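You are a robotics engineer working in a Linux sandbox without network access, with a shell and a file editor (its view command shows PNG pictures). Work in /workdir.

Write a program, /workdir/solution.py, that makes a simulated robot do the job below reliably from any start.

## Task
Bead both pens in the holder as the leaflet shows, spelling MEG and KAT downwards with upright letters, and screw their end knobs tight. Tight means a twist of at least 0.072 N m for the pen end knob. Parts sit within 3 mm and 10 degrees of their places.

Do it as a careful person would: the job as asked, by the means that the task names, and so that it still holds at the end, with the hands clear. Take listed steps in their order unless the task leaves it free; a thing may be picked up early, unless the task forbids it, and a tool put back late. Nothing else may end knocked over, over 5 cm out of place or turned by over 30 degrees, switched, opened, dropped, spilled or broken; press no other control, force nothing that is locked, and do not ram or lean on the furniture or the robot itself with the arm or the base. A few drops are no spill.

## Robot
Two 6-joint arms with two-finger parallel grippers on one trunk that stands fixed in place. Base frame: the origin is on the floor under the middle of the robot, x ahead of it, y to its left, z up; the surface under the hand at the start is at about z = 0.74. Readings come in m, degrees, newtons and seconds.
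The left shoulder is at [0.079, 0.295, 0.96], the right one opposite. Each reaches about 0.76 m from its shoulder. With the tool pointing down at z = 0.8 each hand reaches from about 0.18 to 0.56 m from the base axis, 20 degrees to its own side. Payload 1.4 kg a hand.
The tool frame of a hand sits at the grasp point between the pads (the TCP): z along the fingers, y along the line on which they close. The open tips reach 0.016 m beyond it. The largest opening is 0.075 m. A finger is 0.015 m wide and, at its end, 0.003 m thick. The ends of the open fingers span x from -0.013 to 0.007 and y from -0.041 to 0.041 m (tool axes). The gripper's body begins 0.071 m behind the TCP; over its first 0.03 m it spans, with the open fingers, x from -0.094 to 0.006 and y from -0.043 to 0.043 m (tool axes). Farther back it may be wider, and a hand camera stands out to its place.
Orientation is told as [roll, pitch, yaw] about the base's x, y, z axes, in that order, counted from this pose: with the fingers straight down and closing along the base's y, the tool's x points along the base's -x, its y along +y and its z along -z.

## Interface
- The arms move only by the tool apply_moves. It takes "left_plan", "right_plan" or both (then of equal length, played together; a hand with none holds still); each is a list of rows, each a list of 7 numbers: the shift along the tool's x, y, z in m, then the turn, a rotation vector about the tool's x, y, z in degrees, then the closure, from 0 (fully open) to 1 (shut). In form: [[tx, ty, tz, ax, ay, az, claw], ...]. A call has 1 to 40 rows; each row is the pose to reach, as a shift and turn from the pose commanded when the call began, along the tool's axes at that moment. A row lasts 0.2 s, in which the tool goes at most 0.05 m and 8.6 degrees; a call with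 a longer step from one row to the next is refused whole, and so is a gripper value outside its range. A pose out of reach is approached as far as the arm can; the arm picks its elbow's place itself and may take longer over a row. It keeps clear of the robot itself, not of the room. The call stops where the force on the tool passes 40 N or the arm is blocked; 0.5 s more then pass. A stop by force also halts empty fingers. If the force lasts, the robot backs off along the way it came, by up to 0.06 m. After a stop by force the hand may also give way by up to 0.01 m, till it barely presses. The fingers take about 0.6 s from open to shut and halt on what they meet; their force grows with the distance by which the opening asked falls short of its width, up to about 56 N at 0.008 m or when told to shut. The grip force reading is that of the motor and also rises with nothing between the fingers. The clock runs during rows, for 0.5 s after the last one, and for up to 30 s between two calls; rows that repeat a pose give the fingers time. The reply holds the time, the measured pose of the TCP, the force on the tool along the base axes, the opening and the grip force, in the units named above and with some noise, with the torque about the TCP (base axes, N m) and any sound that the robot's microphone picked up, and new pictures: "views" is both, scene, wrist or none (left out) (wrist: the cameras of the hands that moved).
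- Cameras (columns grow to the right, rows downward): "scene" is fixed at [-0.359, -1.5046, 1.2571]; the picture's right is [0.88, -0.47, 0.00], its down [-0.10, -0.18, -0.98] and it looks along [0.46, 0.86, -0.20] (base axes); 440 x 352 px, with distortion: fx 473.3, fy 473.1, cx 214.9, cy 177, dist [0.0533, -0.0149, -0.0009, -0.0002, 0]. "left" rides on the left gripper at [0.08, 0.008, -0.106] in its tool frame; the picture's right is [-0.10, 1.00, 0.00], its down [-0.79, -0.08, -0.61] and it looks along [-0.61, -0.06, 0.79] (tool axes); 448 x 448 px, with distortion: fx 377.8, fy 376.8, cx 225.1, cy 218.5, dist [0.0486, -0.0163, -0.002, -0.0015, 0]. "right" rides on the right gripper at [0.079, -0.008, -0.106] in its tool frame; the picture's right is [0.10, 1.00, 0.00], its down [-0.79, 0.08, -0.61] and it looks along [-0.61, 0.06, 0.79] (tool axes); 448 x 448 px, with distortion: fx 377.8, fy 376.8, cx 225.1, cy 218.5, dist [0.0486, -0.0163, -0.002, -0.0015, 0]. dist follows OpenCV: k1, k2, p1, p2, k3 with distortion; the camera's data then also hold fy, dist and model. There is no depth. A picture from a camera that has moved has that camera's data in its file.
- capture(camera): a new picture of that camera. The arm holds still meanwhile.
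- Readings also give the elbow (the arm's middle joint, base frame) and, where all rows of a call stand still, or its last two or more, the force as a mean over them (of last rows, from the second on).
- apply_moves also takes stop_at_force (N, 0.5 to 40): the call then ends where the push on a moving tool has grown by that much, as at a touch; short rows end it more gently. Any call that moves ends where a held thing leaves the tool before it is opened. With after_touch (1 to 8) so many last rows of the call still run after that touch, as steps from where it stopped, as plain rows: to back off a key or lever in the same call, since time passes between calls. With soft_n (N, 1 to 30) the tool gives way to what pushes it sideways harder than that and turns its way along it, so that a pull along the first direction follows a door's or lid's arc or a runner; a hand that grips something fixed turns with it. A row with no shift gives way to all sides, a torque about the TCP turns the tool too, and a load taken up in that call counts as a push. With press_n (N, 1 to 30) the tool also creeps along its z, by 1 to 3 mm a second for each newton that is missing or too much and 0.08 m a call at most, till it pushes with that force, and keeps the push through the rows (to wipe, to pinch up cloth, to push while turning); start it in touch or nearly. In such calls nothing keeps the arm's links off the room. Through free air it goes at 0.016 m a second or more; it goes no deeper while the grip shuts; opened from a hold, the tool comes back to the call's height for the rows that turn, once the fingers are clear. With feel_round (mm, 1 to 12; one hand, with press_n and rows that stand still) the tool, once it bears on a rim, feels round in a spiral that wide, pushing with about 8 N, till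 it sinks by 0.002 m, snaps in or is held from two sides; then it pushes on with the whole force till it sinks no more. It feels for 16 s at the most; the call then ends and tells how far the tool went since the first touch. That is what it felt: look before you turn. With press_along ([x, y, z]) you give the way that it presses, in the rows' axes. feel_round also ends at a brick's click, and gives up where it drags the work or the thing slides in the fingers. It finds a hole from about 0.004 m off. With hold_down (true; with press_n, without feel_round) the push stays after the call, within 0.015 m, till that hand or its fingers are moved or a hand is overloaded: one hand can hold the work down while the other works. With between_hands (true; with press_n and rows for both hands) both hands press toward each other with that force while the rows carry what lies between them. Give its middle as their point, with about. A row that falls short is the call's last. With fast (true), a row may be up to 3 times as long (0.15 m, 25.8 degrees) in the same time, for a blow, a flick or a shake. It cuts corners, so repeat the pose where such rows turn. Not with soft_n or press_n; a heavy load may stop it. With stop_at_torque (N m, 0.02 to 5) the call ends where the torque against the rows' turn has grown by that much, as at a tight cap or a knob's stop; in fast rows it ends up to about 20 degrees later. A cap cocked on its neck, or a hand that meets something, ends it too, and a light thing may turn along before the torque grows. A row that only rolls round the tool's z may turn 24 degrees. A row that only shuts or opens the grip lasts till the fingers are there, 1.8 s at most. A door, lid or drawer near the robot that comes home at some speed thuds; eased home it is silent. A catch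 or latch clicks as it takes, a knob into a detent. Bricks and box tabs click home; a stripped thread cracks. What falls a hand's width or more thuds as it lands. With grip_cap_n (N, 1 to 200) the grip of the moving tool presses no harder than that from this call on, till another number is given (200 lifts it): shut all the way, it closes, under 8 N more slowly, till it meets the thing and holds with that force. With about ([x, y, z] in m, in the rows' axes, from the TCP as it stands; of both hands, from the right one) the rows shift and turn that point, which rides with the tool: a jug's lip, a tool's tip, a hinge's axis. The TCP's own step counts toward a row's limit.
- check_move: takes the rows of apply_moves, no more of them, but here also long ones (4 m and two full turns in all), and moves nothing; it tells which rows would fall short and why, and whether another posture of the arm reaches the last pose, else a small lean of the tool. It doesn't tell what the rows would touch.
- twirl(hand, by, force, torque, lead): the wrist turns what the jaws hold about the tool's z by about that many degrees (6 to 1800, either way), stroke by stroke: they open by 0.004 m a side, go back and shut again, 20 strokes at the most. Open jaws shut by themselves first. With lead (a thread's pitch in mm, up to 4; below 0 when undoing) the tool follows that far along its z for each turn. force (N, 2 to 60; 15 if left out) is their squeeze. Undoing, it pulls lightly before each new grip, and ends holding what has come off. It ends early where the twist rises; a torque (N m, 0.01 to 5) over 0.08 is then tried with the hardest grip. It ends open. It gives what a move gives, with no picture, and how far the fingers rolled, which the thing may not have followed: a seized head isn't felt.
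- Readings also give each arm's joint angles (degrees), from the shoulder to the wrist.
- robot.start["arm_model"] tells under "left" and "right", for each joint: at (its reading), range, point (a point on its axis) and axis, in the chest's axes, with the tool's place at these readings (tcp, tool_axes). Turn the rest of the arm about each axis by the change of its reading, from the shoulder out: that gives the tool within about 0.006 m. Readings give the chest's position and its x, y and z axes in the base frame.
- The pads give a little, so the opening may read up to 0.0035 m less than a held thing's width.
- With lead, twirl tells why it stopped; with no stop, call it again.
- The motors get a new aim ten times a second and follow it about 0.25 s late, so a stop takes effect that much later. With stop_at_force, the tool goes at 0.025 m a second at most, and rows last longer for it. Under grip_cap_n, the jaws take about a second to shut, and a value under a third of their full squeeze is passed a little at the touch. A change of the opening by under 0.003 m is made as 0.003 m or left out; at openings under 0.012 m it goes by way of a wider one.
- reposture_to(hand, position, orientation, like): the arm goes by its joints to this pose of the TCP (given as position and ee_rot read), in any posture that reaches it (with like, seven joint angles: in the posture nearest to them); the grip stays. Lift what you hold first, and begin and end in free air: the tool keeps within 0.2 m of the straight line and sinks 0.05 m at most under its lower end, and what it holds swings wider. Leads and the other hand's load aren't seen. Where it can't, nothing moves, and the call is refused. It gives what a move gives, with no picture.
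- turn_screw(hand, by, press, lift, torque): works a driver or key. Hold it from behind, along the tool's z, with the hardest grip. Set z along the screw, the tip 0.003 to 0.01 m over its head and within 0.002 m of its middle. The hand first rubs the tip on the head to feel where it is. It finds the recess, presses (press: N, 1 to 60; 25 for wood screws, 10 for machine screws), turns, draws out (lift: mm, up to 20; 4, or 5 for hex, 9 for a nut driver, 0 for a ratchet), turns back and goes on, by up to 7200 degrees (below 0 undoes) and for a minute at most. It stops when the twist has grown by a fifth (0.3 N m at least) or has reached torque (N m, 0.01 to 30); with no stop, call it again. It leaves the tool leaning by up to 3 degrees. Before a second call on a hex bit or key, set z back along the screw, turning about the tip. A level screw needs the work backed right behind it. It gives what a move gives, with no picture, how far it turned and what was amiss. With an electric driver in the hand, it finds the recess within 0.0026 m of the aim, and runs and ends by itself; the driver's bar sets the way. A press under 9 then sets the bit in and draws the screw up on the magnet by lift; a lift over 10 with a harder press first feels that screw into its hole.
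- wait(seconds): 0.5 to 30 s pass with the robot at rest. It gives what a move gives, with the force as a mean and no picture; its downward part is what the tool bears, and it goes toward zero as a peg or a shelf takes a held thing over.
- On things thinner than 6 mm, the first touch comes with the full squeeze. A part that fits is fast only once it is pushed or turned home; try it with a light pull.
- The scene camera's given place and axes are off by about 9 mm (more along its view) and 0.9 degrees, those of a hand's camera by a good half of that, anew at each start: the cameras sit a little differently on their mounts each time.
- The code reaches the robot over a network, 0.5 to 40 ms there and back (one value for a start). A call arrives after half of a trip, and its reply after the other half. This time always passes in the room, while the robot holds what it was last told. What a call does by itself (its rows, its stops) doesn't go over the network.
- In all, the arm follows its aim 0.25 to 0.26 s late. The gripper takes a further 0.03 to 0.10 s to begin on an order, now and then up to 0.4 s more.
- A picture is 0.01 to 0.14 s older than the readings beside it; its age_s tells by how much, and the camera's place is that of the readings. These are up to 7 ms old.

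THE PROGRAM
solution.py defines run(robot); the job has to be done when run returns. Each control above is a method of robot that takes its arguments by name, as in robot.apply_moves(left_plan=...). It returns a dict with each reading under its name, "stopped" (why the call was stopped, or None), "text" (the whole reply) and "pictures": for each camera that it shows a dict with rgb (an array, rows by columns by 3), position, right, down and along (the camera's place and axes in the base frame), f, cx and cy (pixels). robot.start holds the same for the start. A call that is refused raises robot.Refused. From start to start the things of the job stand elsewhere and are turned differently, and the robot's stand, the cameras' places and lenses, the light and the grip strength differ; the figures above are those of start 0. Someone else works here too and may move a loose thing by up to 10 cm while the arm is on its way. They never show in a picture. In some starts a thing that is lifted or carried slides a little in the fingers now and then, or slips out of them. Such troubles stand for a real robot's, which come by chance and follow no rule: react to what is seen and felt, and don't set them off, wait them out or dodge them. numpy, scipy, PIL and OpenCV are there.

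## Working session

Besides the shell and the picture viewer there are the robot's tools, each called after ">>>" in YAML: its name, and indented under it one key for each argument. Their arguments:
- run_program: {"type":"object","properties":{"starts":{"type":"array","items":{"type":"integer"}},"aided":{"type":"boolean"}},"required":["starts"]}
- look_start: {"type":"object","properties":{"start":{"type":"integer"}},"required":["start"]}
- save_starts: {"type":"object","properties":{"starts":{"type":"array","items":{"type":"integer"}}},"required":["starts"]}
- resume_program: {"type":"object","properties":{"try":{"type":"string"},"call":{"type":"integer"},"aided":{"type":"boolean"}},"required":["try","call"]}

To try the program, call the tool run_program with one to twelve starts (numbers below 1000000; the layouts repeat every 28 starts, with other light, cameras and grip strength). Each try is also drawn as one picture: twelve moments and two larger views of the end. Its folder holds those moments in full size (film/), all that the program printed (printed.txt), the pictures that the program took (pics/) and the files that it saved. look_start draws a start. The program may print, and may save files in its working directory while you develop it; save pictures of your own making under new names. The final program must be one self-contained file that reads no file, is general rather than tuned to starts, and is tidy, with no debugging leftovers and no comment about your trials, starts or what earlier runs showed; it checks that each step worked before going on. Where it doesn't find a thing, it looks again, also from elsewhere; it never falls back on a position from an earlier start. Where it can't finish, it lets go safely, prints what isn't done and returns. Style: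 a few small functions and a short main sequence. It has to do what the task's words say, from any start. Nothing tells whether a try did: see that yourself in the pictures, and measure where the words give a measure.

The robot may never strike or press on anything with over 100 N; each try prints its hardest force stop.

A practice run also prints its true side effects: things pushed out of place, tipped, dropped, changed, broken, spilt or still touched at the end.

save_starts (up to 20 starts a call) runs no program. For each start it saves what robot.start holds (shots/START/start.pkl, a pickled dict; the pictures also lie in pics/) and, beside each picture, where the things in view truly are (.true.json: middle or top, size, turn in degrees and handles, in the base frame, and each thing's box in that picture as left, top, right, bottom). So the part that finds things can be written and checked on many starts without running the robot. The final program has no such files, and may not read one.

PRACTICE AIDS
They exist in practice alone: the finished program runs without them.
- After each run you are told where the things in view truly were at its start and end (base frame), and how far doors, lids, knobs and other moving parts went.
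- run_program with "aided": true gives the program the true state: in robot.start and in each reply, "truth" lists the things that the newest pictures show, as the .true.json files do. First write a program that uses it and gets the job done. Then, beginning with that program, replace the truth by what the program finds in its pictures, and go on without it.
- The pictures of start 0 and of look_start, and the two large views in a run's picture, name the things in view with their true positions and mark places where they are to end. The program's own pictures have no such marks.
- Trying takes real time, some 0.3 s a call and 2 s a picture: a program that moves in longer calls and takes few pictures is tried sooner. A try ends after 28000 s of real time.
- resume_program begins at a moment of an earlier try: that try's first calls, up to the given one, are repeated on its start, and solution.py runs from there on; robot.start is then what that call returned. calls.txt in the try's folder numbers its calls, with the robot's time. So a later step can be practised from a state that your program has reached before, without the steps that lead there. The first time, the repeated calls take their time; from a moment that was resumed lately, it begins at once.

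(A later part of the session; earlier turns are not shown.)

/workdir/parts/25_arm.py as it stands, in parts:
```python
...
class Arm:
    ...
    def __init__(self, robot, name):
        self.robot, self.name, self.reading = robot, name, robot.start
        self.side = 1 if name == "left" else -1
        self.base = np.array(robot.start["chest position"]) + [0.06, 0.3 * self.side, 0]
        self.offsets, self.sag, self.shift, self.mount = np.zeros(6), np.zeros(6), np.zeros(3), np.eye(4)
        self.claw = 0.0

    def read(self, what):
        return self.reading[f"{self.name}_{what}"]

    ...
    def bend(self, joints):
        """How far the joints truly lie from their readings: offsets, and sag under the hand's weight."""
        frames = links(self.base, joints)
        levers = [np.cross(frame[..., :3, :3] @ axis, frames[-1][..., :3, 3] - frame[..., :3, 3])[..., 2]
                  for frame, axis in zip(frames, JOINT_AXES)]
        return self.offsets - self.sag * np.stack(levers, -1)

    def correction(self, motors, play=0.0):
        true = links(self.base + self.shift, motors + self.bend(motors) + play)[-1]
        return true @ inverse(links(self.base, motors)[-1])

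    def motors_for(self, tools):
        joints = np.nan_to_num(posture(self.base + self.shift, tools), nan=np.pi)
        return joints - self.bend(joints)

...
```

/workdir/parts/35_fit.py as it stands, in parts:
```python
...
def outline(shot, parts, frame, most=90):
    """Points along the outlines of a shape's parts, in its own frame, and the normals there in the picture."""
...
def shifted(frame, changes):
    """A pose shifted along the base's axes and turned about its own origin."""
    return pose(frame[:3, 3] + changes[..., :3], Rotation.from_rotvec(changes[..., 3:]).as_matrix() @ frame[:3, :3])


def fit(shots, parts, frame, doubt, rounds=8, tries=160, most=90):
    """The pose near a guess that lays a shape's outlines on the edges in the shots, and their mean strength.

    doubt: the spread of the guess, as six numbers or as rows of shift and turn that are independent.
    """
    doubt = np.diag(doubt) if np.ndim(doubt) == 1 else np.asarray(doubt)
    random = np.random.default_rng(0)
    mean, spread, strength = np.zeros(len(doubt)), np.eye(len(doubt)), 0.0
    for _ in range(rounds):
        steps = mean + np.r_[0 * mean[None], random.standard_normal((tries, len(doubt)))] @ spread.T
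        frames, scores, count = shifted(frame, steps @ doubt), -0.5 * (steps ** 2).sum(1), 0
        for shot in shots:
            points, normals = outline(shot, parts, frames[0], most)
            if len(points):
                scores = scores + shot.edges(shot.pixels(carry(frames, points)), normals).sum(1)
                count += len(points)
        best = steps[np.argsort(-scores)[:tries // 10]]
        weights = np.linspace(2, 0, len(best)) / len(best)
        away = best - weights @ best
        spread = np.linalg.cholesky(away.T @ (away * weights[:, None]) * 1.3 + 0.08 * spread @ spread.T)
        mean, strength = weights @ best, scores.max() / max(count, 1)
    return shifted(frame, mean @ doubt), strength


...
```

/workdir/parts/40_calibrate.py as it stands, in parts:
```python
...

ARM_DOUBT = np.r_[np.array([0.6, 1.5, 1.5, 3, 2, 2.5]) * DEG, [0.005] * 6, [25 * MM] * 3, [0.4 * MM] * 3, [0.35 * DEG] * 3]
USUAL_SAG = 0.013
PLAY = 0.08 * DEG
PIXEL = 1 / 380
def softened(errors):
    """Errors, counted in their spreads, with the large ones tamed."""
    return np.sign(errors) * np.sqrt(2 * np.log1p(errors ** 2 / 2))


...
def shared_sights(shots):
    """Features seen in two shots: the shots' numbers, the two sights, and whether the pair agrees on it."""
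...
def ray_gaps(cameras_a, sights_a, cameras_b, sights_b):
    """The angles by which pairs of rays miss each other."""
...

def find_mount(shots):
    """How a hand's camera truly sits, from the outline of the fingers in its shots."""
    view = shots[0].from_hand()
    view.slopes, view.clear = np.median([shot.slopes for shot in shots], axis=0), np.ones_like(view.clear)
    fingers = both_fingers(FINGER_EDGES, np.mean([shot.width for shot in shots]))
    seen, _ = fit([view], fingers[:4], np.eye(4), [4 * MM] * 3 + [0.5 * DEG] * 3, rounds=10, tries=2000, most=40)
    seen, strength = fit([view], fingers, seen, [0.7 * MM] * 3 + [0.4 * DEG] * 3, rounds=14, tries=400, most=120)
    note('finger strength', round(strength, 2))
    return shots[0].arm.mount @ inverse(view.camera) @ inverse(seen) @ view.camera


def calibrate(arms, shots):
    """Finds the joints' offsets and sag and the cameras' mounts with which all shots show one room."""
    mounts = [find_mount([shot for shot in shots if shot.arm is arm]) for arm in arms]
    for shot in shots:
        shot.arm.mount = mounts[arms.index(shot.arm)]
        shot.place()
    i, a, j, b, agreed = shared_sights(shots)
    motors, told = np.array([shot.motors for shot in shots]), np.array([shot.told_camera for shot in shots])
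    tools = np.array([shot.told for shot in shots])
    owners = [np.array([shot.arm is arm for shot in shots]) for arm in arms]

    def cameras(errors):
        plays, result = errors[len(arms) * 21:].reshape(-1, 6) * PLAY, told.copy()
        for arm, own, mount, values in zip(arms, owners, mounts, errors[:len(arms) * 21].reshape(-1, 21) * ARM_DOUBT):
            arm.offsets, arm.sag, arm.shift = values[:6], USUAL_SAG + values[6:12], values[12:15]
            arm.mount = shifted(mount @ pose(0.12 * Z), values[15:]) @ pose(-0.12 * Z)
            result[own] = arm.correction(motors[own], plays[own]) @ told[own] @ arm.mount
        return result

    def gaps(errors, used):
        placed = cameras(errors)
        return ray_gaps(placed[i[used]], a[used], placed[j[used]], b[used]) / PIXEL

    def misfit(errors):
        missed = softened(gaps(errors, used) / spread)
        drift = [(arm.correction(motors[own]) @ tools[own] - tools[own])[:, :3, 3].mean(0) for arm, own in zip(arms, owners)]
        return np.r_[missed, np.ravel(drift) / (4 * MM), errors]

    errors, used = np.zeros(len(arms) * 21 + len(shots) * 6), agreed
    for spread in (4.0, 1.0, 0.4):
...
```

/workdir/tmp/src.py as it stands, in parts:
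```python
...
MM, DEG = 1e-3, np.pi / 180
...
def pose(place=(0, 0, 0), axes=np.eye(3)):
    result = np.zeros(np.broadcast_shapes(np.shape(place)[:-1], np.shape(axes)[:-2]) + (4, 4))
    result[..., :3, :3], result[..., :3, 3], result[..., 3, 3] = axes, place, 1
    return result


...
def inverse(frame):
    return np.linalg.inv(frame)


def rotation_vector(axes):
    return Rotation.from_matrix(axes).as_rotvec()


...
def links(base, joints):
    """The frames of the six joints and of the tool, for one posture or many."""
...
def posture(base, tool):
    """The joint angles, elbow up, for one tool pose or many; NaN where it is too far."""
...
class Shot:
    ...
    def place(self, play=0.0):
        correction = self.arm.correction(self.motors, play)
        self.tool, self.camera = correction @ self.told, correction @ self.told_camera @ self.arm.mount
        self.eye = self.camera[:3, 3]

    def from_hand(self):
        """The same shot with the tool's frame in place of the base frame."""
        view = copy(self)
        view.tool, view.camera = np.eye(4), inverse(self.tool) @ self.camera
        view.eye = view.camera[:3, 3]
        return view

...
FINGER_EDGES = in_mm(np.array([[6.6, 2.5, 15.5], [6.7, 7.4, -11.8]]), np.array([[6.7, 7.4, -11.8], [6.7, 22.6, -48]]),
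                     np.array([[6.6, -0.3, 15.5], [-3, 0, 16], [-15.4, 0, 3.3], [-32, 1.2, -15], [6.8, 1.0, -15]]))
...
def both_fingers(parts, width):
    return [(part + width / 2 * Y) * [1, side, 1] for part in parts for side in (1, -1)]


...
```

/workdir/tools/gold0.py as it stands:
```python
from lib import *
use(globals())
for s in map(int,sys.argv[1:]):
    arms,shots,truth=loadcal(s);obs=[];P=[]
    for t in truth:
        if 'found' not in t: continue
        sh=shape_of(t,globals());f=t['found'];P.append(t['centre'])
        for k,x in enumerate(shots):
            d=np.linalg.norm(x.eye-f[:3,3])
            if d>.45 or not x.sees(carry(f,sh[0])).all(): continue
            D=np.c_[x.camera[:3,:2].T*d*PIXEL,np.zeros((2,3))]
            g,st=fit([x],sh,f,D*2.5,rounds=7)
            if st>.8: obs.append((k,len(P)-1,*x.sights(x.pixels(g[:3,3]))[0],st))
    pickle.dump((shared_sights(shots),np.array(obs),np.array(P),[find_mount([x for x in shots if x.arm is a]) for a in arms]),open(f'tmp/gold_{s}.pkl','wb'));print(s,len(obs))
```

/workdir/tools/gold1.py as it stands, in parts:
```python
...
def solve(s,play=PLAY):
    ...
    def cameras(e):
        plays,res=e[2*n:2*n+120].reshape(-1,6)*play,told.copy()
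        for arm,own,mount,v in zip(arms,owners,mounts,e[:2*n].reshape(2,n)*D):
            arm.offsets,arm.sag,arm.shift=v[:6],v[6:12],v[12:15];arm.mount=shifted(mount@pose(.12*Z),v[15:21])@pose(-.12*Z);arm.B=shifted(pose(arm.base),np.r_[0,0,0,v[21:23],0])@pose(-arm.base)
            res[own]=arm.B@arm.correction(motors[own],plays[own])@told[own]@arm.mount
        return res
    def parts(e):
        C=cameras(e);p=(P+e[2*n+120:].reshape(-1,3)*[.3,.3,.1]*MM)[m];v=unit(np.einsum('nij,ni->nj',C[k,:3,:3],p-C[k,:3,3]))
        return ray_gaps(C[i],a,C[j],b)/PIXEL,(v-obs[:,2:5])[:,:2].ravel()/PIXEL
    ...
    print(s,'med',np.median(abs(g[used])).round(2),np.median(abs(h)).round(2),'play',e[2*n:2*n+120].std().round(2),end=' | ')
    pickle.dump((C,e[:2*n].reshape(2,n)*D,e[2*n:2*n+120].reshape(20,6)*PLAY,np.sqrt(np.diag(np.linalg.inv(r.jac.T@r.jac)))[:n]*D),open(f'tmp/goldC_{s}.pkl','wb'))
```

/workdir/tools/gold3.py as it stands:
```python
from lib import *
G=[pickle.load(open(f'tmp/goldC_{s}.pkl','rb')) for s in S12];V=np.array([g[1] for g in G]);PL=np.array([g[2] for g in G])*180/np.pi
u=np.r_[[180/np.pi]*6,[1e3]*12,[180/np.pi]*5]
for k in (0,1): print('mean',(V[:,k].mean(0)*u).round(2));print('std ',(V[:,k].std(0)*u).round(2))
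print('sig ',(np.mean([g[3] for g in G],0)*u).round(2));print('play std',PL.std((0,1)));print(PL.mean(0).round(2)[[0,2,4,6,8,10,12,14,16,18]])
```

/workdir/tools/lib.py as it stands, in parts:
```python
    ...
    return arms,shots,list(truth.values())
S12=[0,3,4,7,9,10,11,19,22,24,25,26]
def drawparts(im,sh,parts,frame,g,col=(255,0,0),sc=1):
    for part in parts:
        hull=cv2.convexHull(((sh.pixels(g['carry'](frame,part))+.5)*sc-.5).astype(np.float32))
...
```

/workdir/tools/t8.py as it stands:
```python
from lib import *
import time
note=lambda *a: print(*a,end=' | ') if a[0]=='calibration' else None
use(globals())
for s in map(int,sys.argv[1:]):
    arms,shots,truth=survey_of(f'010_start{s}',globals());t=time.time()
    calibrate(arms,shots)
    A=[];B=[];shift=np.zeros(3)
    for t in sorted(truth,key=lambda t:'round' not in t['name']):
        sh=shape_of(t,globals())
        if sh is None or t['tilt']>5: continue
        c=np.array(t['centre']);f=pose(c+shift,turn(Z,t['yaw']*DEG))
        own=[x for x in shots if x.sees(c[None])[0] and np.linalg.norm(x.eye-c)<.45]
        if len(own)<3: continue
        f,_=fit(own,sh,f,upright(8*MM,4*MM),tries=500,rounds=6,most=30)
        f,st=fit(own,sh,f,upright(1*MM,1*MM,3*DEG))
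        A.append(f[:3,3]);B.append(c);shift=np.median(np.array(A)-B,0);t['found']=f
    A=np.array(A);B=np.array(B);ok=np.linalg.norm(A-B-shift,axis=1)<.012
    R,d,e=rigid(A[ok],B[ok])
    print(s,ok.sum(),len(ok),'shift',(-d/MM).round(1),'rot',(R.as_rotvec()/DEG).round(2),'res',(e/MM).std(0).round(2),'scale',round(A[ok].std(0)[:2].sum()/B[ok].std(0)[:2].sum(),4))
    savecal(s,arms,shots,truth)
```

>>> run_program:
  starts: [1,5,6,8,12,13,14,15,16,17,18,20]
  aided: true

```text
start 1: the program ran to its end; ended at 81 s after 63 calls; force stops 0; side effects: none; picture: runs/011_start1/film.png
truly, at the start (base frame, m): pink pen middle [0.527, 0.211, 0.823], turned -92.0 degrees; white round bead middle [0.559, -0.065, 0.755], turned 59.0 degrees; green letter bead middle [0.645, -0.15, 0.747], turned -4.0 degrees; yellow letter bead middle [0.505, -0.159, 0.755], turned 164.0 degrees; red letter bead middle [0.565, 0.095, 0.747], turned 101.0 degrees; white round bead middle [0.537, -0.255, 0.747], turned -73.0 degrees; teal pen middle [0.458, 0.216, 0.823], turned -92.0 degrees; black round bead middle [0.602, 0.16, 0.747], turned -121.0 degrees; blue letter bead middle [0.384, -0.142, 0.747], turned 98.0 degrees; purple letter bead middle [0.613, 0.066, 0.747], turned -39.0 degrees; orange letter bead middle [0.36, -0.238, 0.747], turned -76.0 degrees; black round bead middle [0.629, -0.002, 0.747], turned -19.0 degrees; pen end knob middle [0.462, -0.075, 0.756], turned 13.0 degrees; pen end knob middle [0.466, -0.255, 0.747], turned 14.0 degrees; pen rack middle [0.492, 0.212, 0.76], turned -92.0 degrees; brown leather cuff middle [0.53, -0.412, 0.759], turned 0.0 degrees
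truly, at the end (base frame, m): pink pen middle [0.527, 0.211, 0.823], turned -92.0 degrees; white round bead middle [0.559, -0.065, 0.755], turned 59.0 degrees; green letter bead middle [0.645, -0.15, 0.747], turned -4.0 degrees; yellow letter bead middle [0.505, -0.159, 0.755], turned 164.0 degrees; red letter bead middle [0.565, 0.095, 0.747], turned 101.0 degrees; white round bead middle [0.537, -0.255, 0.747], turned -73.0 degrees; teal pen middle [0.458, 0.216, 0.823], turned -92.0 degrees; black round bead middle [0.602, 0.16, 0.747], turned -121.0 degrees; blue letter bead middle [0.384, -0.142, 0.747], turned 98.0 degrees; purple letter bead middle [0.613, 0.066, 0.747], turned -39.0 degrees; orange letter bead middle [0.36, -0.238, 0.747], turned -76.0 degrees; black round bead middle [0.629, -0.002, 0.747], turned -19.0 degrees; pen end knob middle [0.462, -0.075, 0.756], turned 13.0 degrees; pen end knob middle [0.466, -0.255, 0.747], turned 14.0 degrees; pen rack middle [0.492, 0.212, 0.76], turned -92.0 degrees; black leather cuff middle [0.53, -0.328, 0.759], turned 0.0 degrees
real 109 s; pictures 33

start 5: the program ran to its end; ended at 82 s after 63 calls; force stops 0; side effects: none; picture: runs/011_start5/film.png
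truly, at the start (base frame, m): pink pen middle [0.444, 0.227, 0.823], turned -78.0 degrees; white round bead middle [0.253, -0.013, 0.747], turned -62.0 degrees; green letter bead middle [0.603, -0.206, 0.747], turned 6.0 degrees; yellow letter bead middle [0.62, -0.139, 0.747], turned -166.0 degrees; red letter bead middle [0.436, 0.045, 0.747], turned 74.0 degrees; white round bead middle [0.586, -0.282, 0.747], turned -84.0 degrees; teal pen middle [0.376, 0.215, 0.823], turned -78.0 degrees; black round bead middle [0.435, 0.135, 0.747], turned 33.0 degrees; blue letter bead middle [0.615, -0.242, 0.747], turned -107.0 degrees; purple letter bead middle [0.341, 0.135, 0.747], turned -133.0 degrees; orange letter bead middle [0.31, -0.227, 0.747], turned 154.0 degrees; black round bead middle [0.612, -0.004, 0.747], turned -15.0 degrees; pen end knob middle [0.421, -0.103, 0.756], turned 95.0 degrees; pen end knob middle [0.43, -0.217, 0.756], turned 95.0 degrees; pen rack middle [0.41, 0.219, 0.76], turned -78.0 degrees; brown leather cuff middle [0.53, -0.412, 0.759], turned 0.0 degrees
truly, at the end (base frame, m): pink pen middle [0.444, 0.227, 0.823], turned -78.0 degrees; white round bead middle [0.253, -0.013, 0.747], turned -62.0 degrees; green letter bead middle [0.603, -0.206, 0.747], turned 6.0 degrees; yellow letter bead middle [0.62, -0.139, 0.747], turned -166.0 degrees; red letter bead middle [0.436, 0.045, 0.747], turned 74.0 degrees; white round bead middle [0.586, -0.282, 0.747], turned -84.0 degrees; teal pen middle [0.376, 0.215, 0.823], turned -78.0 degrees; black round bead middle [0.435, 0.135, 0.747], turned 33.0 degrees; blue letter bead middle [0.615, -0.242, 0.747], turned -107.0 degrees; purple letter bead middle [0.341, 0.135, 0.747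], turned -133.0 degrees; orange letter bead middle [0.31, -0.227, 0.747], turned 154.0 degrees; black round bead middle [0.612, -0.004, 0.747], turned -15.0 degrees; pen end knob middle [0.421, -0.103, 0.756], turned 95.0 degrees; pen end knob middle [0.43, -0.217, 0.756], turned 95.0 degrees; pen rack middle [0.41, 0.219, 0.76], turned -78.0 degrees; teal round bead middle [0.462, -0.138, 0.755], turned 95.0 degrees
real 106 s; pictures 33

start 6: the program ran to its end; ended at 83 s after 63 calls; force stops 0; side effects: none; picture: runs/011_start6/film.png
truly, at the start (base frame, m): pink pen middle [0.449, 0.179, 0.823], turned -113.0 degrees; white round bead middle [0.582, -0.081, 0.747], turned -157.0 degrees; green letter bead middle [0.317, -0.292, 0.747], turned -11.0 degrees; yellow letter bead middle [0.636, -0.238, 0.747], turned -154.0 degrees; red letter bead middle [0.414, 0.025, 0.747], turned -38.0 degrees; white round bead middle [0.454, -0.32, 0.747], turned 68.0 degrees; teal pen middle [0.386, 0.209, 0.823], turned -113.0 degrees; black round bead middle [0.627, 0.008, 0.747], turned -135.0 degrees; blue letter bead middle [0.549, -0.332, 0.747], turned 78.0 degrees; purple letter bead middle [0.566, 0.057, 0.747], turned 99.0 degrees; orange letter bead middle [0.415, -0.247, 0.747], turned -62.0 degrees; black round bead middle [0.633, -0.092, 0.747], turned 143.0 degrees; pen end knob middle [0.453, -0.148, 0.756], turned 90.0 degrees; pen end knob middle [0.453, -0.262, 0.756], turned 90.0 degrees; pen rack middle [0.417, 0.193, 0.76], turned -113.0 degrees; teal round bead middle [0.491, -0.186, 0.755], turned 90.0 degrees
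truly, at the end (base frame, m): pink pen middle [0.449, 0.179, 0.823], turned -113.0 degrees; white round bead middle [0.582, -0.081, 0.747], turned -157.0 degrees; green letter bead middle [0.317, -0.292, 0.747], turned -11.0 degrees; yellow letter bead middle [0.636, -0.238, 0.747], turned -154.0 degrees; red letter bead middle [0.414, 0.025, 0.747], turned -38.0 degrees; white round bead middle [0.454, -0.32, 0.747], turned 68.0 degrees; teal pen middle [0.386, 0.209, 0.823], turned -113.0 degrees; black round bead middle [0.627, 0.008, 0.747], turned -135.0 degrees; blue letter bead middle [0.549, -0.332, 0.747], turned 78.0 degrees; purple letter bead middle [0.566, 0.057, 0.747], turned 99.0 degrees; orange letter bead middle [0.415, -0.247, 0.747], turned -62.0 degrees; black round bead middle [0.633, -0.092, 0.747], turned 143.0 degrees; pen end knob middle [0.453, -0.148, 0.756], turned 90.0 degrees; pen end knob middle [0.453, -0.262, 0.756], turned 90.0 degrees; pen rack middle [0.417, 0.193, 0.76], turned -113.0 degrees; teal round bead middle [0.491, -0.186, 0.755], turned 90.0 degrees
real 104 s; pictures 33

start 8: the program ran to its end; ended at 81 s after 63 calls; force stops 0; side effects: none; picture: runs/011_start8/film.png
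truly, at the start (base frame, m): pink pen middle [0.58, 0.235, 0.823], turned -120.0 degrees; white round bead middle [0.359, 0.025, 0.747], turned 49.0 degrees; green letter bead middle [0.359, -0.235, 0.747], turned 54.0 degrees; yellow letter bead middle [0.367, -0.133, 0.747], turned -120.0 degrees; red letter bead middle [0.442, -0.012, 0.747], turned -104.0 degrees; white round bead middle [0.409, -0.181, 0.747], turned -78.0 degrees; teal pen middle [0.522, 0.272, 0.823], turned -120.0 degrees; black round bead middle [0.601, 0.047, 0.747], turned 11.0 degrees; blue letter bead middle [0.665, -0.131, 0.747], turned 39.0 degrees; purple letter bead middle [0.572, 0.004, 0.747], turned -81.0 degrees; orange letter bead middle [0.45, -0.249, 0.747], turned 59.0 degrees; black round bead middle [0.644, 0.107, 0.747], turned 156.0 degrees; pen end knob middle [0.478, -0.073, 0.756], turned 75.0 degrees; pen end knob middle [0.468, -0.203, 0.756], turned 89.0 degrees; pen rack middle [0.55, 0.252, 0.76], turned -120.0 degrees; brown leather cuff middle [0.53, -0.412, 0.759], turned 0.0 degrees
truly, at the end (base frame, m): pink pen middle [0.58, 0.235, 0.823], turned -120.0 degrees; white round bead middle [0.359, 0.025, 0.747], turned 49.0 degrees; green letter bead middle [0.359, -0.235, 0.747], turned 54.0 degrees; yellow letter bead middle [0.367, -0.133, 0.747], turned -120.0 degrees; red letter bead middle [0.442, -0.012, 0.747], turned -104.0 degrees; white round bead middle [0.409, -0.181, 0.747], turned -78.0 degrees; teal pen middle [0.522, 0.272, 0.823], turned -120.0 degrees; black round bead middle [0.601, 0.047, 0.747], turned 11.0 degrees; blue letter bead middle [0.665, -0.131, 0.747], turned 39.0 degrees; purple letter bead middle [0.572, 0.004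, 0.747], turned -81.0 degrees; orange letter bead middle [0.45, -0.249, 0.747], turned 59.0 degrees; black round bead middle [0.644, 0.107, 0.747], turned 156.0 degrees; pen end knob middle [0.478, -0.073, 0.756], turned 75.0 degrees; pen end knob middle [0.468, -0.203, 0.756], turned 89.0 degrees; black leather cuff middle [0.53, -0.328, 0.759], turned 0.0 degrees
real 110 s; pictures 33

start 12: the program ran to its end; ended at 81 s after 63 calls; force stops 0; side effects: none; picture: runs/011_start12/film.png
truly, at the start (base frame, m): pink pen middle [0.649, 0.188, 0.823], turned -81.0 degrees; white round bead middle [0.421, -0.01, 0.747], turned -68.0 degrees; green letter bead middle [0.35, -0.149, 0.747], turned 104.0 degrees; yellow letter bead middle [0.496, -0.265, 0.747], turned 132.0 degrees; red letter bead middle [0.603, 0.035, 0.747], turned -54.0 degrees; white round bead middle [0.335, -0.19, 0.747], turned 46.0 degrees; teal pen middle [0.58, 0.18, 0.823], turned -81.0 degrees; black round bead middle [0.321, -0.053, 0.747], turned 44.0 degrees; blue letter bead middle [0.572, -0.264, 0.747], turned 75.0 degrees; purple letter bead middle [0.62, 0.081, 0.747], turned -48.0 degrees; orange letter bead middle [0.423, -0.127, 0.747], turned -150.0 degrees; black round bead middle [0.449, 0.064, 0.747], turned 6.0 degrees; pen end knob middle [0.37, 0.043, 0.748], turned -132.0 degrees; pen end knob middle [0.495, -0.158, 0.756], turned -87.0 degrees; teal round bead middle [0.524, -0.121, 0.755], turned 91.0 degrees; bead peg board middle [0.543, -0.139, 0.746], turned -89.0 degrees
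truly, at the end (base frame, m): pink pen middle [0.649, 0.188, 0.823], turned -81.0 degrees; white round bead middle [0.421, -0.01, 0.747], turned -68.0 degrees; green letter bead middle [0.35, -0.149, 0.747], turned 104.0 degrees; yellow letter bead middle [0.496, -0.265, 0.747], turned 132.0 degrees; red letter bead middle [0.603, 0.035, 0.747], turned -54.0 degrees; white round bead middle [0.335, -0.19, 0.747], turned 46.0 degrees; teal pen middle [0.58, 0.18, 0.823], turned -81.0 degrees; black round bead middle [0.321, -0.053, 0.747], turned 44.0 degrees; blue letter bead middle [0.572, -0.264, 0.747], turned 75.0 degrees; purple letter bead middle [0.62, 0.081, 0.747], turned -48.0 degrees; orange letter bead middle [0.423, -0.127, 0.747], turned -150.0 degrees; black round bead middle [0.449, 0.064, 0.747], turned 6.0 degrees; pen end knob middle [0.37, 0.043, 0.748], turned -132.0 degrees; pen end knob middle [0.495, -0.158, 0.756], turned -87.0 degrees; black leather cuff middle [0.53, -0.328, 0.759], turned 0.0 degrees
real 101 s; pictures 33

start 13: the program ran to its end; ended at 80 s after 63 calls; force stops 0; side effects: none; picture: runs/011_start13/film.png
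truly, at the start (base frame, m): pink pen middle [0.498, 0.257, 0.823], turned -73.0 degrees; white round bead middle [0.434, 0.067, 0.747], turned -178.0 degrees; green letter bead middle [0.547, -0.255, 0.747], turned -53.0 degrees; yellow letter bead middle [0.272, -0.181, 0.747], turned 26.0 degrees; red letter bead middle [0.43, 0.141, 0.747], turned -19.0 degrees; white round bead middle [0.362, -0.212, 0.747], turned -145.0 degrees; teal pen middle [0.431, 0.24, 0.823], turned -73.0 degrees; black round bead middle [0.409, -0.069, 0.747], turned -21.0 degrees; blue letter bead middle [0.661, -0.139, 0.747], turned -177.0 degrees; purple letter bead middle [0.333, -0.033, 0.747], turned -75.0 degrees; orange letter bead middle [0.487, -0.218, 0.755], turned 167.0 degrees; black round bead middle [0.617, 0.141, 0.747], turned -36.0 degrees; pen end knob middle [0.34, -0.111, 0.748], turned 119.0 degrees; pen end knob middle [0.459, -0.206, 0.756], turned 90.0 degrees; pen rack middle [0.465, 0.247, 0.76], turned -73.0 degrees; brown leather cuff middle [0.53, -0.412, 0.759], turned 0.0 degrees
truly, at the end (base frame, m): pink pen middle [0.498, 0.257, 0.823], turned -73.0 degrees; white round bead middle [0.434, 0.067, 0.747], turned -178.0 degrees; green letter bead middle [0.547, -0.255, 0.747], turned -53.0 degrees; yellow letter bead middle [0.272, -0.181, 0.747], turned 26.0 degrees; red letter bead middle [0.43, 0.141, 0.747], turned -19.0 degrees; white round bead middle [0.362, -0.212, 0.747], turned -145.0 degrees; teal pen middle [0.431, 0.24, 0.823], turned -73.0 degrees; black round bead middle [0.409, -0.069, 0.747], turned -21.0 degrees; blue letter bead middle [0.661, -0.139, 0.747], turned -177.0 degrees; purple letter bead middle [0.333,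 -0.033, 0.747], turned -75.0 degrees; orange letter bead middle [0.487, -0.218, 0.755], turned 167.0 degrees; black round bead middle [0.617, 0.141, 0.747], turned -36.0 degrees; pen end knob middle [0.34, -0.111, 0.748], turned 119.0 degrees; pen end knob middle [0.459, -0.206, 0.756], turned 90.0 degrees; pen rack middle [0.465, 0.247, 0.76], turned -73.0 degrees; black leather cuff middle [0.53, -0.328, 0.759], turned 0.0 degrees
real 102 s; pictures 33

start 14: the program ran to its end; ended at 82 s after 63 calls; force stops 0; side effects: none; picture: runs/011_start14/film.png
truly, at the start (base frame, m): pink pen middle [0.419, 0.289, 0.823], turned -67.0 degrees; white round bead middle [0.448, 0.021, 0.747], turned -81.0 degrees; green letter bead middle [0.568, -0.156, 0.755], turned 47.0 degrees; yellow letter bead middle [0.599, -0.113, 0.747], turned -150.0 degrees; red letter bead middle [0.642, 0.052, 0.747], turned 78.0 degrees; white round bead middle [0.293, -0.226, 0.747], turned -126.0 degrees; teal pen middle [0.354, 0.264, 0.823], turned -67.0 degrees; black round bead middle [0.606, 0.246, 0.747], turned 62.0 degrees; blue letter bead middle [0.339, -0.175, 0.747], turned 81.0 degrees; purple letter bead middle [0.431, 0.055, 0.747], turned 64.0 degrees; orange letter bead middle [0.611, -0.203, 0.747], turned -105.0 degrees; black round bead middle [0.379, 0.019, 0.747], turned 93.0 degrees; pen end knob middle [0.427, -0.043, 0.756], turned 97.0 degrees; pen end knob middle [0.44, -0.156, 0.756], turned 97.0 degrees; pen rack middle [0.387, 0.275, 0.76], turned -67.0 degrees; brown leather cuff middle [0.53, -0.362, 0.759], turned 0.0 degrees
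truly, at the end (base frame, m): pink pen middle [0.419, 0.289, 0.823], turned -67.0 degrees; white round bead middle [0.448, 0.021, 0.747], turned -81.0 degrees; green letter bead middle [0.568, -0.156, 0.755], turned 47.0 degrees; yellow letter bead middle [0.599, -0.113, 0.747], turned -150.0 degrees; red letter bead middle [0.642, 0.052, 0.747], turned 78.0 degrees; white round bead middle [0.293, -0.226, 0.747], turned -126.0 degrees; teal pen middle [0.354, 0.264, 0.823], turned -67.0 degrees; black round bead middle [0.606, 0.246, 0.747], turned 62.0 degrees; blue letter bead middle [0.339, -0.175, 0.747], turned 81.0 degrees; purple letter bead middle [0.431, 0.055, 0.747], turned 64.0 degrees; orange letter bead middle [0.611, -0.203, 0.747], turned -105.0 degrees; black round bead middle [0.379, 0.019, 0.747], turned 93.0 degrees; pen end knob middle [0.427, -0.043, 0.756], turned 97.0 degrees; pen end knob middle [0.44, -0.156, 0.756], turned 97.0 degrees; pen rack middle [0.387, 0.275, 0.76], turned -67.0 degrees; beige leather cuff middle [0.53, -0.32, 0.759], turned 0.0 degrees
real 104 s; pictures 33

start 15: the program ran to its end; ended at 81 s after 63 calls; force stops 0; side effects: none; picture: runs/011_start15/film.png
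truly, at the start (base frame, m): pink pen middle [0.477, 0.316, 0.823], turned -63.0 degrees; white round bead middle [0.587, 0.121, 0.747], turned 63.0 degrees; green letter bead middle [0.42, -0.16, 0.747], turned 98.0 degrees; yellow letter bead middle [0.386, -0.082, 0.747], turned 12.0 degrees; red letter bead middle [0.593, 0.274, 0.747], turned -73.0 degrees; white round bead middle [0.635, -0.02, 0.747], turned -143.0 degrees; teal pen middle [0.414, 0.287, 0.823], turned -63.0 degrees; black round bead middle [0.445, 0.133, 0.747], turned 69.0 degrees; blue letter bead middle [0.648, -0.096, 0.747], turned -112.0 degrees; purple letter bead middle [0.407, 0.098, 0.747], turned -171.0 degrees; orange letter bead middle [0.529, -0.112, 0.755], turned -90.0 degrees; black round bead middle [0.628, 0.09, 0.747], turned -34.0 degrees; pen end knob middle [0.577, 0.181, 0.748], turned 63.0 degrees; pen end knob middle [0.517, -0.174, 0.748], turned 18.0 degrees; pen rack middle [0.446, 0.3, 0.76], turned -63.0 degrees; brown leather cuff middle [0.53, -0.312, 0.759], turned 0.0 degrees
truly, at the end (base frame, m): pink pen middle [0.477, 0.316, 0.823], turned -63.0 degrees; white round bead middle [0.587, 0.121, 0.747], turned 63.0 degrees; green letter bead middle [0.42, -0.16, 0.747], turned 98.0 degrees; yellow letter bead middle [0.386, -0.082, 0.747], turned 12.0 degrees; red letter bead middle [0.593, 0.274, 0.747], turned -73.0 degrees; white round bead middle [0.635, -0.02, 0.747], turned -143.0 degrees; teal pen middle [0.414, 0.287, 0.823], turned -63.0 degrees; black round bead middle [0.445, 0.133, 0.747], turned 69.0 degrees; blue letter bead middle [0.648, -0.096, 0.747], turned -112.0 degrees; purple letter bead middle [0.407, 0.098, 0.747], turned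 -171.0 degrees; orange letter bead middle [0.529, -0.112, 0.755], turned -90.0 degrees; black round bead middle [0.628, 0.09, 0.747], turned -34.0 degrees; pen end knob middle [0.577, 0.181, 0.748], turned 63.0 degrees; pen end knob middle [0.517, -0.174, 0.748], turned 18.0 degrees; pen rack middle [0.446, 0.3, 0.76], turned -63.0 degrees; brown leather cuff middle [0.53, -0.312, 0.759], turned 0.0 degrees
real 110 s; pictures 33

start 16: the program ran to its end; ended at 81 s after 63 calls; force stops 0; side effects: none; picture: runs/011_start16/film.png
truly, at the start (base frame, m): pink pen middle [0.495, 0.304, 0.823], turned -90.0 degrees; white round bead middle [0.607, 0.09, 0.747], turned -172.0 degrees; green letter bead middle [0.617, -0.024, 0.747], turned 109.0 degrees; yellow letter bead middle [0.632, -0.058, 0.747], turned -126.0 degrees; red letter bead middle [0.368, 0.124, 0.747], turned -164.0 degrees; white round bead middle [0.62, -0.125, 0.747], turned -29.0 degrees; teal pen middle [0.425, 0.306, 0.823], turned -90.0 degrees; black round bead middle [0.569, 0.146, 0.747], turned 60.0 degrees; blue letter bead middle [0.565, -0.115, 0.755], turned 98.0 degrees; purple letter bead middle [0.419, 0.19, 0.747], turned 152.0 degrees; orange letter bead middle [0.319, -0.081, 0.747], turned -2.0 degrees; black round bead middle [0.432, 0.146, 0.747], turned -44.0 degrees; pen end knob middle [0.386, 0.031, 0.748], turned 162.0 degrees; pen end knob middle [0.438, -0.1, 0.756], turned 108.0 degrees; pen rack middle [0.46, 0.303, 0.76], turned -90.0 degrees; brown leather cuff middle [0.53, -0.312, 0.759], turned 0.0 degrees
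truly, at the end (base frame, m): pink pen middle [0.495, 0.304, 0.823], turned -90.0 degrees; white round bead middle [0.607, 0.09, 0.747], turned -172.0 degrees; green letter bead middle [0.617, -0.024, 0.747], turned 109.0 degrees; yellow letter bead middle [0.632, -0.058, 0.747], turned -126.0 degrees; red letter bead middle [0.368, 0.124, 0.747], turned -164.0 degrees; white round bead middle [0.62, -0.125, 0.747], turned -29.0 degrees; teal pen middle [0.425, 0.306, 0.823], turned -90.0 degrees; black round bead middle [0.569, 0.146, 0.747], turned 60.0 degrees; blue letter bead middle [0.565, -0.115, 0.755], turned 98.0 degrees; purple letter bead middle [0.419, 0.19, 0.747], turned 152.0 degrees; orange letter bead middle [0.319, -0.081, 0.747], turned -2.0 degrees; black round bead middle [0.432, 0.146, 0.747], turned -44.0 degrees; pen end knob middle [0.386, 0.031, 0.748], turned 162.0 degrees; pen end knob middle [0.438, -0.1, 0.756], turned 108.0 degrees; pen rack middle [0.46, 0.303, 0.76], turned -90.0 degrees; brown leather cuff middle [0.53, -0.312, 0.759], turned 0.0 degrees
real 101 s; pictures 33

start 17: the program ran to its end; ended at 81 s after 63 calls; force stops 0; side effects: none; picture: runs/011_start17/film.png
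truly, at the start (base frame, m): pink pen middle [0.455, 0.25, 0.823], turned -56.0 degrees; white round bead middle [0.442, 0.073, 0.747], turned -57.0 degrees; green letter bead middle [0.297, -0.204, 0.747], turned -116.0 degrees; yellow letter bead middle [0.371, -0.165, 0.747], turned -153.0 degrees; red letter bead middle [0.406, 0.128, 0.747], turned 130.0 degrees; white round bead middle [0.596, -0.247, 0.747], turned 39.0 degrees; teal pen middle [0.396, 0.214, 0.823], turned -56.0 degrees; black round bead middle [0.609, 0.255, 0.747], turned 157.0 degrees; blue letter bead middle [0.64, -0.275, 0.747], turned -51.0 degrees; purple letter bead middle [0.414, 0.009, 0.747], turned -139.0 degrees; orange letter bead middle [0.551, -0.254, 0.747], turned -93.0 degrees; black round bead middle [0.663, 0.102, 0.747], turned 62.0 degrees; pen end knob middle [0.431, -0.091, 0.756], turned 100.0 degrees; pen end knob middle [0.438, -0.128, 0.756], turned 109.0 degrees; pen rack middle [0.426, 0.231, 0.76], turned -56.0 degrees; brown leather cuff middle [0.53, -0.412, 0.759], turned 0.0 degrees
truly, at the end (base frame, m): pink pen middle [0.455, 0.25, 0.823], turned -56.0 degrees; white round bead middle [0.442, 0.073, 0.747], turned -57.0 degrees; green letter bead middle [0.297, -0.204, 0.747], turned -116.0 degrees; yellow letter bead middle [0.371, -0.165, 0.747], turned -153.0 degrees; red letter bead middle [0.406, 0.128, 0.747], turned 130.0 degrees; white round bead middle [0.596, -0.247, 0.747], turned 39.0 degrees; teal pen middle [0.396, 0.214, 0.823], turned -56.0 degrees; black round bead middle [0.609, 0.255, 0.747], turned 157.0 degrees; blue letter bead middle [0.64, -0.275, 0.747], turned -51.0 degrees; purple letter bead middle [0.414, 0.009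, 0.747], turned -139.0 degrees; orange letter bead middle [0.551, -0.254, 0.747], turned -93.0 degrees; black round bead middle [0.663, 0.102, 0.747], turned 62.0 degrees; pen end knob middle [0.431, -0.091, 0.756], turned 100.0 degrees; pen end knob middle [0.438, -0.128, 0.756], turned 109.0 degrees; pen rack middle [0.426, 0.231, 0.76], turned -56.0 degrees; teal round bead middle [0.475, -0.122, 0.755], turned 100.0 degrees
real 105 s; pictures 33

start 18: the program ran to its end; ended at 79 s after 63 calls; force stops 0; side effects: none; picture: runs/011_start18/film.png
truly, at the start (base frame, m): white round bead middle [0.582, 0.092, 0.747], turned 83.0 degrees; green letter bead middle [0.575, -0.208, 0.747], turned -11.0 degrees; yellow letter bead middle [0.379, -0.198, 0.747], turned -164.0 degrees; red letter bead middle [0.403, 0.04, 0.747], turned -138.0 degrees; white round bead middle [0.375, -0.236, 0.747], turned 121.0 degrees; teal pen middle [0.545, 0.284, 0.823], turned -79.0 degrees; black round bead middle [0.658, -0.035, 0.747], turned 107.0 degrees; blue letter bead middle [0.443, -0.105, 0.755], turned -81.0 degrees; purple letter bead middle [0.439, 0.052, 0.747], turned 128.0 degrees; orange letter bead middle [0.476, -0.237, 0.747], turned 96.0 degrees; black round bead middle [0.432, 0.114, 0.747], turned 176.0 degrees; pen end knob middle [0.565, 0.034, 0.748], turned -84.0 degrees; pen end knob middle [0.44, -0.161, 0.756], turned 11.0 degrees; brown leather cuff middle [0.53, -0.362, 0.759], turned 0.0 degrees; beige leather cuff middle [0.53, -0.32, 0.759], turned 0.0 degrees; cuff rest middle [0.53, -0.32, 0.748], turned -90.0 degrees
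truly, at the end (base frame, m): pink pen middle [0.614, 0.294, 0.823], turned -79.0 degrees; white round bead middle [0.582, 0.092, 0.747], turned 83.0 degrees; green letter bead middle [0.575, -0.208, 0.747], turned -11.0 degrees; yellow letter bead middle [0.379, -0.198, 0.747], turned -164.0 degrees; red letter bead middle [0.403, 0.04, 0.747], turned -138.0 degrees; white round bead middle [0.375, -0.236, 0.747], turned 121.0 degrees; teal pen middle [0.545, 0.284, 0.823], turned -79.0 degrees; black round bead middle [0.658, -0.035, 0.747], turned 107.0 degrees; blue letter bead middle [0.443, -0.105, 0.755], turned -81.0 degrees; purple letter bead middle [0.439, 0.052, 0.747], turned 128.0 degrees; orange letter bead middle [0.476, -0.237, 0.747], turned 96.0 degrees; black round bead middle [0.432, 0.114, 0.747], turned 176.0 degrees; pen end knob middle [0.565, 0.034, 0.748], turned -84.0 degrees; pen end knob middle [0.44, -0.161, 0.756], turned 11.0 degrees; beige leather cuff middle [0.53, -0.32, 0.759], turned 0.0 degrees; black leather cuff middle [0.53, -0.278, 0.759], turned 0.0 degrees
real 101 s; pictures 33

start 20: the program ran to its end; ended at 81 s after 63 calls; force stops 0; side effects: none; picture: runs/011_start20/film.png
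truly, at the start (base frame, m): pink pen middle [0.457, 0.181, 0.823], turned -92.0 degrees; white round bead middle [0.61, -0.025, 0.747], turned 100.0 degrees; green letter bead middle [0.555, -0.273, 0.755], turned -94.0 degrees; yellow letter bead middle [0.519, -0.301, 0.747], turned -136.0 degrees; red letter bead middle [0.426, -0.104, 0.747], turned -11.0 degrees; white round bead middle [0.662, -0.301, 0.747], turned 169.0 degrees; teal pen middle [0.388, 0.187, 0.823], turned -92.0 degrees; black round bead middle [0.622, -0.067, 0.747], turned -150.0 degrees; blue letter bead middle [0.339, -0.121, 0.747], turned 112.0 degrees; purple letter bead middle [0.393, -0.063, 0.747], turned -80.0 degrees; orange letter bead middle [0.616, -0.305, 0.747], turned 70.0 degrees; black round bead middle [0.428, -0.015, 0.747], turned -79.0 degrees; pen end knob middle [0.453, -0.148, 0.756], turned 90.0 degrees; pen end knob middle [0.453, -0.262, 0.756], turned 90.0 degrees; pen rack middle [0.422, 0.183, 0.76], turned -92.0 degrees; brown leather cuff middle [0.53, -0.462, 0.759], turned 0.0 degrees
truly, at the end (base frame, m): pink pen middle [0.457, 0.181, 0.823], turned -92.0 degrees; white round bead middle [0.61, -0.025, 0.747], turned 100.0 degrees; green letter bead middle [0.555, -0.273, 0.755], turned -94.0 degrees; yellow letter bead middle [0.519, -0.301, 0.747], turned -136.0 degrees; red letter bead middle [0.426, -0.104, 0.747], turned -11.0 degrees; white round bead middle [0.662, -0.301, 0.747], turned 169.0 degrees; teal pen middle [0.388, 0.187, 0.823], turned -92.0 degrees; black round bead middle [0.622, -0.067, 0.747], turned -150.0 degrees; blue letter bead middle [0.339, -0.121, 0.747], turned 112.0 degrees; purple letter bead middle [0.393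, -0.063, 0.747], turned -80.0 degrees; orange letter bead middle [0.616, -0.305, 0.747], turned 70.0 degrees; black round bead middle [0.428, -0.015, 0.747], turned -79.0 degrees; pen end knob middle [0.453, -0.148, 0.756], turned 90.0 degrees; pen end knob middle [0.453, -0.262, 0.756], turned 90.0 degrees; pen rack middle [0.422, 0.183, 0.76], turned -92.0 degrees; teal round bead middle [0.491, -0.186, 0.755], turned 90.0 degrees
real 106 s; pictures 33
```

```bash
cd /workdir && python3 - <<'E'
s=open('parts/25_arm.py').read()
s=s.replace("self.offsets, self.sag, self.shift, self.mount = np.zeros(6), np.zeros(6), np.zeros(3), np.eye(4)","self.offsets, self.sag, self.stand, self.mount = np.zeros(6), np.zeros(6), np.eye(4), np.eye(4)")
s=s.replace("true = links(self.base + self.shift, motors + self.bend(motors) + play)[-1]","true = self.stand @ links(self.base, motors + self.bend(motors) + play)[-1]")
s=s.replace("posture(self.base + self.shift, tools), nan","posture(self.base, inverse(self.stand) @ tools), nan")
open('parts/25_arm.py','w').write(s)
s=open('parts/35_fit.py').read()
s=s.replace("points, normals = outline(shot, parts, frames[0], most)","points, normals = outline(shot, parts(shot) if callable(parts) else parts, frames[0], most)")
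open('parts/35_fit.py','w').write(s)
s=open('parts/40_calibrate.py').read()
a=s.index('ARM_DOUBT');b=s.index('PLAY =')
s=s[:a]+'''# An arm's errors: joint offsets, sag, shift and turn of its stand, shift and turn of its camera about the fingers.
ARM_USUAL = np.r_[[0] * 6, [0, 0.02, 0.004, 0.012, 0.012, 0], [0, 0, -3 * MM], [0, -0.75 * DEG, 0], [0] * 6]
ARM_DOUBT = np.r_[np.array([0.4, 1, 1, 3, 2, 2.5]) * DEG, [0.005] * 6, np.array([15, 4, 5]) * MM,
                  np.array([0.2, 0.4, 0.01]) * DEG, [0.4 * MM] * 3, [0.35 * DEG] * 3]
'''+s[b:]
s=s.replace("PLAY = 0.08","PLAY = 0.07")
a=s.index('def find_mount')
s=s[:a]+'''def find_mount(shots):
    """How a hand's camera truly sits, from the outline of the fingers, both nearly shut and open, in its shots."""
    views = []
    for group in ([s for s in shots if s.width < 30 * MM], [s for s in shots if s.width > 30 * MM]):
        view = group[0].from_hand()
        view.slopes, view.clear = np.median([shot.slopes for shot in group], axis=0), np.ones_like(view.clear)
        view.width = np.mean([shot.width for shot in group])
        views.append(view)
    seen, _ = fit(views, lambda view: both_fingers(FINGER_EDGES[:2], view.width), np.eye(4),
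                  [4 * MM] * 3 + [0.5 * DEG] * 3, rounds=10, tries=2000, most=40)
    seen, strength = fit(views, lambda view: both_fingers(FINGER_EDGES, view.width), seen,
                         [0.7 * MM] * 3 + [0.4 * DEG] * 3, rounds=14, tries=400, most=120)
    note('finger strength', round(strength, 2))
    return shots[0].arm.mount @ inverse(view.camera) @ inverse(seen) @ view.camera


def calibrate(arms, shots):
    """Finds the errors of the arms and their cameras with which all shots show one and the same room."""
    mounts = [find_mount([shot for shot in shots if shot.arm is arm]) for arm in arms]
    for shot in shots:
        shot.arm.mount = mounts[arms.index(shot.arm)]
        shot.place()
    i, a, j, b, used = shared_sights(shots)
    motors, told = np.array([shot.motors for shot in shots]), np.array([shot.told_camera for shot in shots])
    owners = [np.array([shot.arm is arm for shot in shots]) for arm in arms]
    split = len(arms) * len(ARM_DOUBT)

    def gaps(errors):
        plays, cameras = errors[split:].reshape(-1, 6) * PLAY, told.copy()
        for arm, own, mount, values in zip(arms, owners, mounts, errors[:split].reshape(len(arms), -1)):
            arm.offsets, arm.sag, stand, slip = (ARM_USUAL + values * ARM_DOUBT).reshape(4, 6)
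            arm.stand = shifted(pose(arm.base), stand) @ pose(-arm.base)
            arm.mount = shifted(mount @ pose(0.12 * Z), slip) @ pose(-0.12 * Z)
            cameras[own] = arm.correction(motors[own], plays[own]) @ told[own] @ arm.mount
        return ray_gaps(cameras[i], a, cameras[j], b) / PIXEL

    errors = np.zeros(split + len(shots) * 6)
    for spread in (4.0, 1.0, 0.3):
        errors = least_squares(lambda e: np.r_[softened(gaps(e)[used] / spread), e], errors, max_nfev=6).x
        used = np.abs(gaps(errors)) < 3 * spread
    for shot, play in zip(shots, errors[split:].reshape(-1, 6) * PLAY):
        shot.place(play)
    note('calibration', used.sum(), len(used), np.median(np.abs(gaps(errors)[used])).round(3), 'play', errors[split:].std().round(2))
    for arm in arms: note(arm.name, arm.offsets / DEG, arm.sag, arm.mount[:3, 3] / MM, rotation_vector(arm.mount[:3, :3]) / DEG)


'''
open('parts/40_calibrate.py','w').write(s)
s=open('tools/lib.py').read()
s=s.replace("S12=[0,3,4,7,9,10,11,19,22,24,25,26]","S12=[0,3,4,7,9,10,11,19,22,24,25,26]\nN12=[1,5,6,8,12,13,14,15,16,17,18,20]\ndef runof(s): return f'010_start{s}' if s in S12 else f'011_start{s}'")
open('tools/lib.py','w').write(s)
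s=open('tools/t8.py').read()
s=s.replace("f'010_start{s}'","runof(s)")
open('tools/t8.py','w').write(s)
s=open('tools/gold1.py').read()
s=s.replace("2*n+120","2*n+6*len(shots)").replace("arm.offsets,arm.sag,arm.shift=v[:6],v[6:12],v[12:15]","arm.offsets,arm.sag,arm.stand=v[:6],v[6:12],pose(v[12:15])").replace("reshape(20,6)","reshape(-1,6)")
s=s.replace("(C,e[:2*n]","(C,e[:2*n]").replace("np.sqrt(np.diag(np.linalg.inv(r.jac.T@r.jac)))[:n]*D)","np.sqrt(np.diag(np.linalg.inv(r.jac.T@r.jac)))[:n]*D,[a.mount for a in arms])")
open('tools/gold1.py','w').write(s)
s=open('tools/gold3.py').read()
s=s.replace("S12","N12").replace(";print(PL.mean(0).round(2)[[0,2,4,6,8,10,12,14,16,18]])","\nM=np.array([m[:3,3] for g in G for m in g[4]])*1e3;print('mount',M.mean(0),M.std(0))")
open('tools/gold3.py','w').write(s)
E
cat > tools/par.sh <<'E'
#!/bin/bash
# par.sh script [old]: runs the script on the 12 survey starts in two processes
export OMP_NUM_THREADS=1 OPENBLAS_NUM_THREADS=1; cd /workdir
if [ "$2" == "old" ]; then A="0 3 4 7 9 10"; B="11 19 22 24 25 26"; elif [ "$2" == "all" ]; then A="0 1 3 4 5 6 7 8 9 10 11 12"; B="13 14 15 16 17 18 19 20 22 24 25 26"; else A="1 5 6 8 12 13"; B="14 15 16 17 18 20"; fi
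python3 $1 $A > tmp/o1 2>&1 &  python3 $1 $B > tmp/o2 2>&1; wait; cat tmp/o1 tmp/o2
E
time tools/par.sh tools/t8.py;  tools/par.sh tools/gold0.py | tr '\n' ' '
```

```text
calibration 2165 3422 0.128 play 0.64 | 1 13 13 shift [-4.6  4.4 -1.9] rot [ 0.07  0.03 -0.15] res [0.46 0.35 0.21] scale 1.002
calibration 2350 3576 0.117 play 0.65 | 5 14 14 shift [ 1.9 -1.7 -7.7] rot [ 0.32 -0.67  0.32] res [0.64 0.54 0.53] scale 1.0029
calibration 1613 2637 0.138 play 0.76 | 6 13 13 shift [-7.7 -2.8 -1.4] rot [ 0.12 -0.46  0.53] res [0.78 0.76 0.49] scale 1.0061
calibration 1624 2748 0.132 play 0.65 | 8 14 14 shift [-7.6  4.3 -1. ] rot [-0.23 -0.21 -0.29] res [0.54 0.19 0.53] scale 1.001
calibration 2474 3856 0.132 play 0.65 | 12 14 14 shift [-0.7  5.7 -6.3] rot [-0.1  -0.27 -0.44] res [0.47 0.34 0.2 ] scale 1.002
calibration 2588 4118 0.132 play 0.68 | 13 13 14 shift [-5.4  7.1 -1.9] rot [-0.02  0.17 -0.8 ] res [0.5 0.6 0.3] scale 1.0035
calibration 1912 3217 0.116 play 0.6 | 14 14 14 shift [-6.8  0.6 -5.6] rot [-0.14 -0.12 -0.09] res [0.42 0.42 0.45] scale 1.002
calibration 1529 2525 0.146 play 0.77 | 15 14 14 shift [-6.4  0.1 -6.6] rot [0.07 0.03 0.08] res [0.53 0.45 0.56] scale 1.0035
calibration 2817 4275 0.134 play 0.88 | 16 14 14 shift [ 3.2 -1.4 -6.6] rot [-0.02 -0.29  0.22] res [0.39 0.32 0.24] scale 1.0012
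calibration 2458 3813 0.145 play 0.72 | 17 14 14 shift [ 1.5 -3.  -7.4] rot [ 0.4  -0.44  0.81] res [0.75 0.53 0.92] scale 1.0014
calibration 2552 4040 0.131 play 0.69 | 18 13 14 shift [ 6.7  0.3 -7. ] rot [ 0.01 -0.61 -0.02] res [0.33 0.22 0.4 ] scale 1.0016
calibration 1390 2327 0.117 play 0.72 | 20 14 14 shift [-0.6  1.3 -7.9] rot [-0.34  0.77 -0.31] res [0.54 0.3  0.51] scale 0.9995
1 73 5 68 6 60 8 72 12 73 13 82 14 87 15 88 16 85 17 81 18 84 20 70 
real	1m16.360s
user	2m29.216s
sys	0m0.574s
```

```bash
cd /workdir && TILT=1 tools/par.sh tools/gold1.py; python3 tools/gold3.py
```

```text
1 med 0.13 0.08 play 0.58 | 5 med 0.11 0.09 play 0.57 | 6 med 0.13 0.11 play 0.7 | 8 med 0.13 0.09 play 0.68 | 12 med 0.13 0.08 play 0.59 | 13 med 0.13 0.08 play 0.6 | 14 med 0.12 0.09 play 0.58 | 15 med 0.14 0.09 play 0.67 | 16 med 0.13 0.1 play 0.8 | 17 med 0.14 0.09 play 0.62 | 18 med 0.13 0.1 play 0.61 | 20 med 0.12 0.09 play 0.66 | mean [-0.03  0.06 -0.12  1.13  0.32  0.11 -0.   20.07  3.98 10.19 12.49  0.37  4.03 -0.03 -3.28 -0.39  1.53 -1.31  0.07  0.03  0.03  0.07 -0.67]
std  [0.55 0.47 0.67 1.89 1.71 2.36 0.   5.93 5.8  8.34 6.19 1.89 6.47 2.09 9.64 0.95 1.28 2.54 0.35 0.3  0.19 0.17 0.43]
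mean [-0.02  0.31  0.36  0.04  0.3  -0.54 -0.   19.24 -0.32 16.16 20.55  0.18  1.64 -2.18 -2.2   0.65  1.85 -2.17  0.11  0.07  0.05 -0.07 -0.96]
std  [ 0.45  0.29  0.49  2.01  1.4   2.5   0.    3.39  4.94 14.18  8.8   1.27  7.57  2.46  3.56  0.74  1.48  1.6   0.19  0.14  0.06  0.14  0.28]
sig  [ 0.07  0.22  0.35  0.32  0.08  0.49 20.    5.45 12.48 12.89 17.42 19.87  0.72  0.78  2.2   0.52  0.59  0.6   0.07  0.3   0.39  0.12  0.14]
play std [0.0707 0.037  0.0273 0.0337 0.0466 0.0408]
mount [ 1.7196  1.4891 -4.9885] [3.2235 2.814  5.9364]
```

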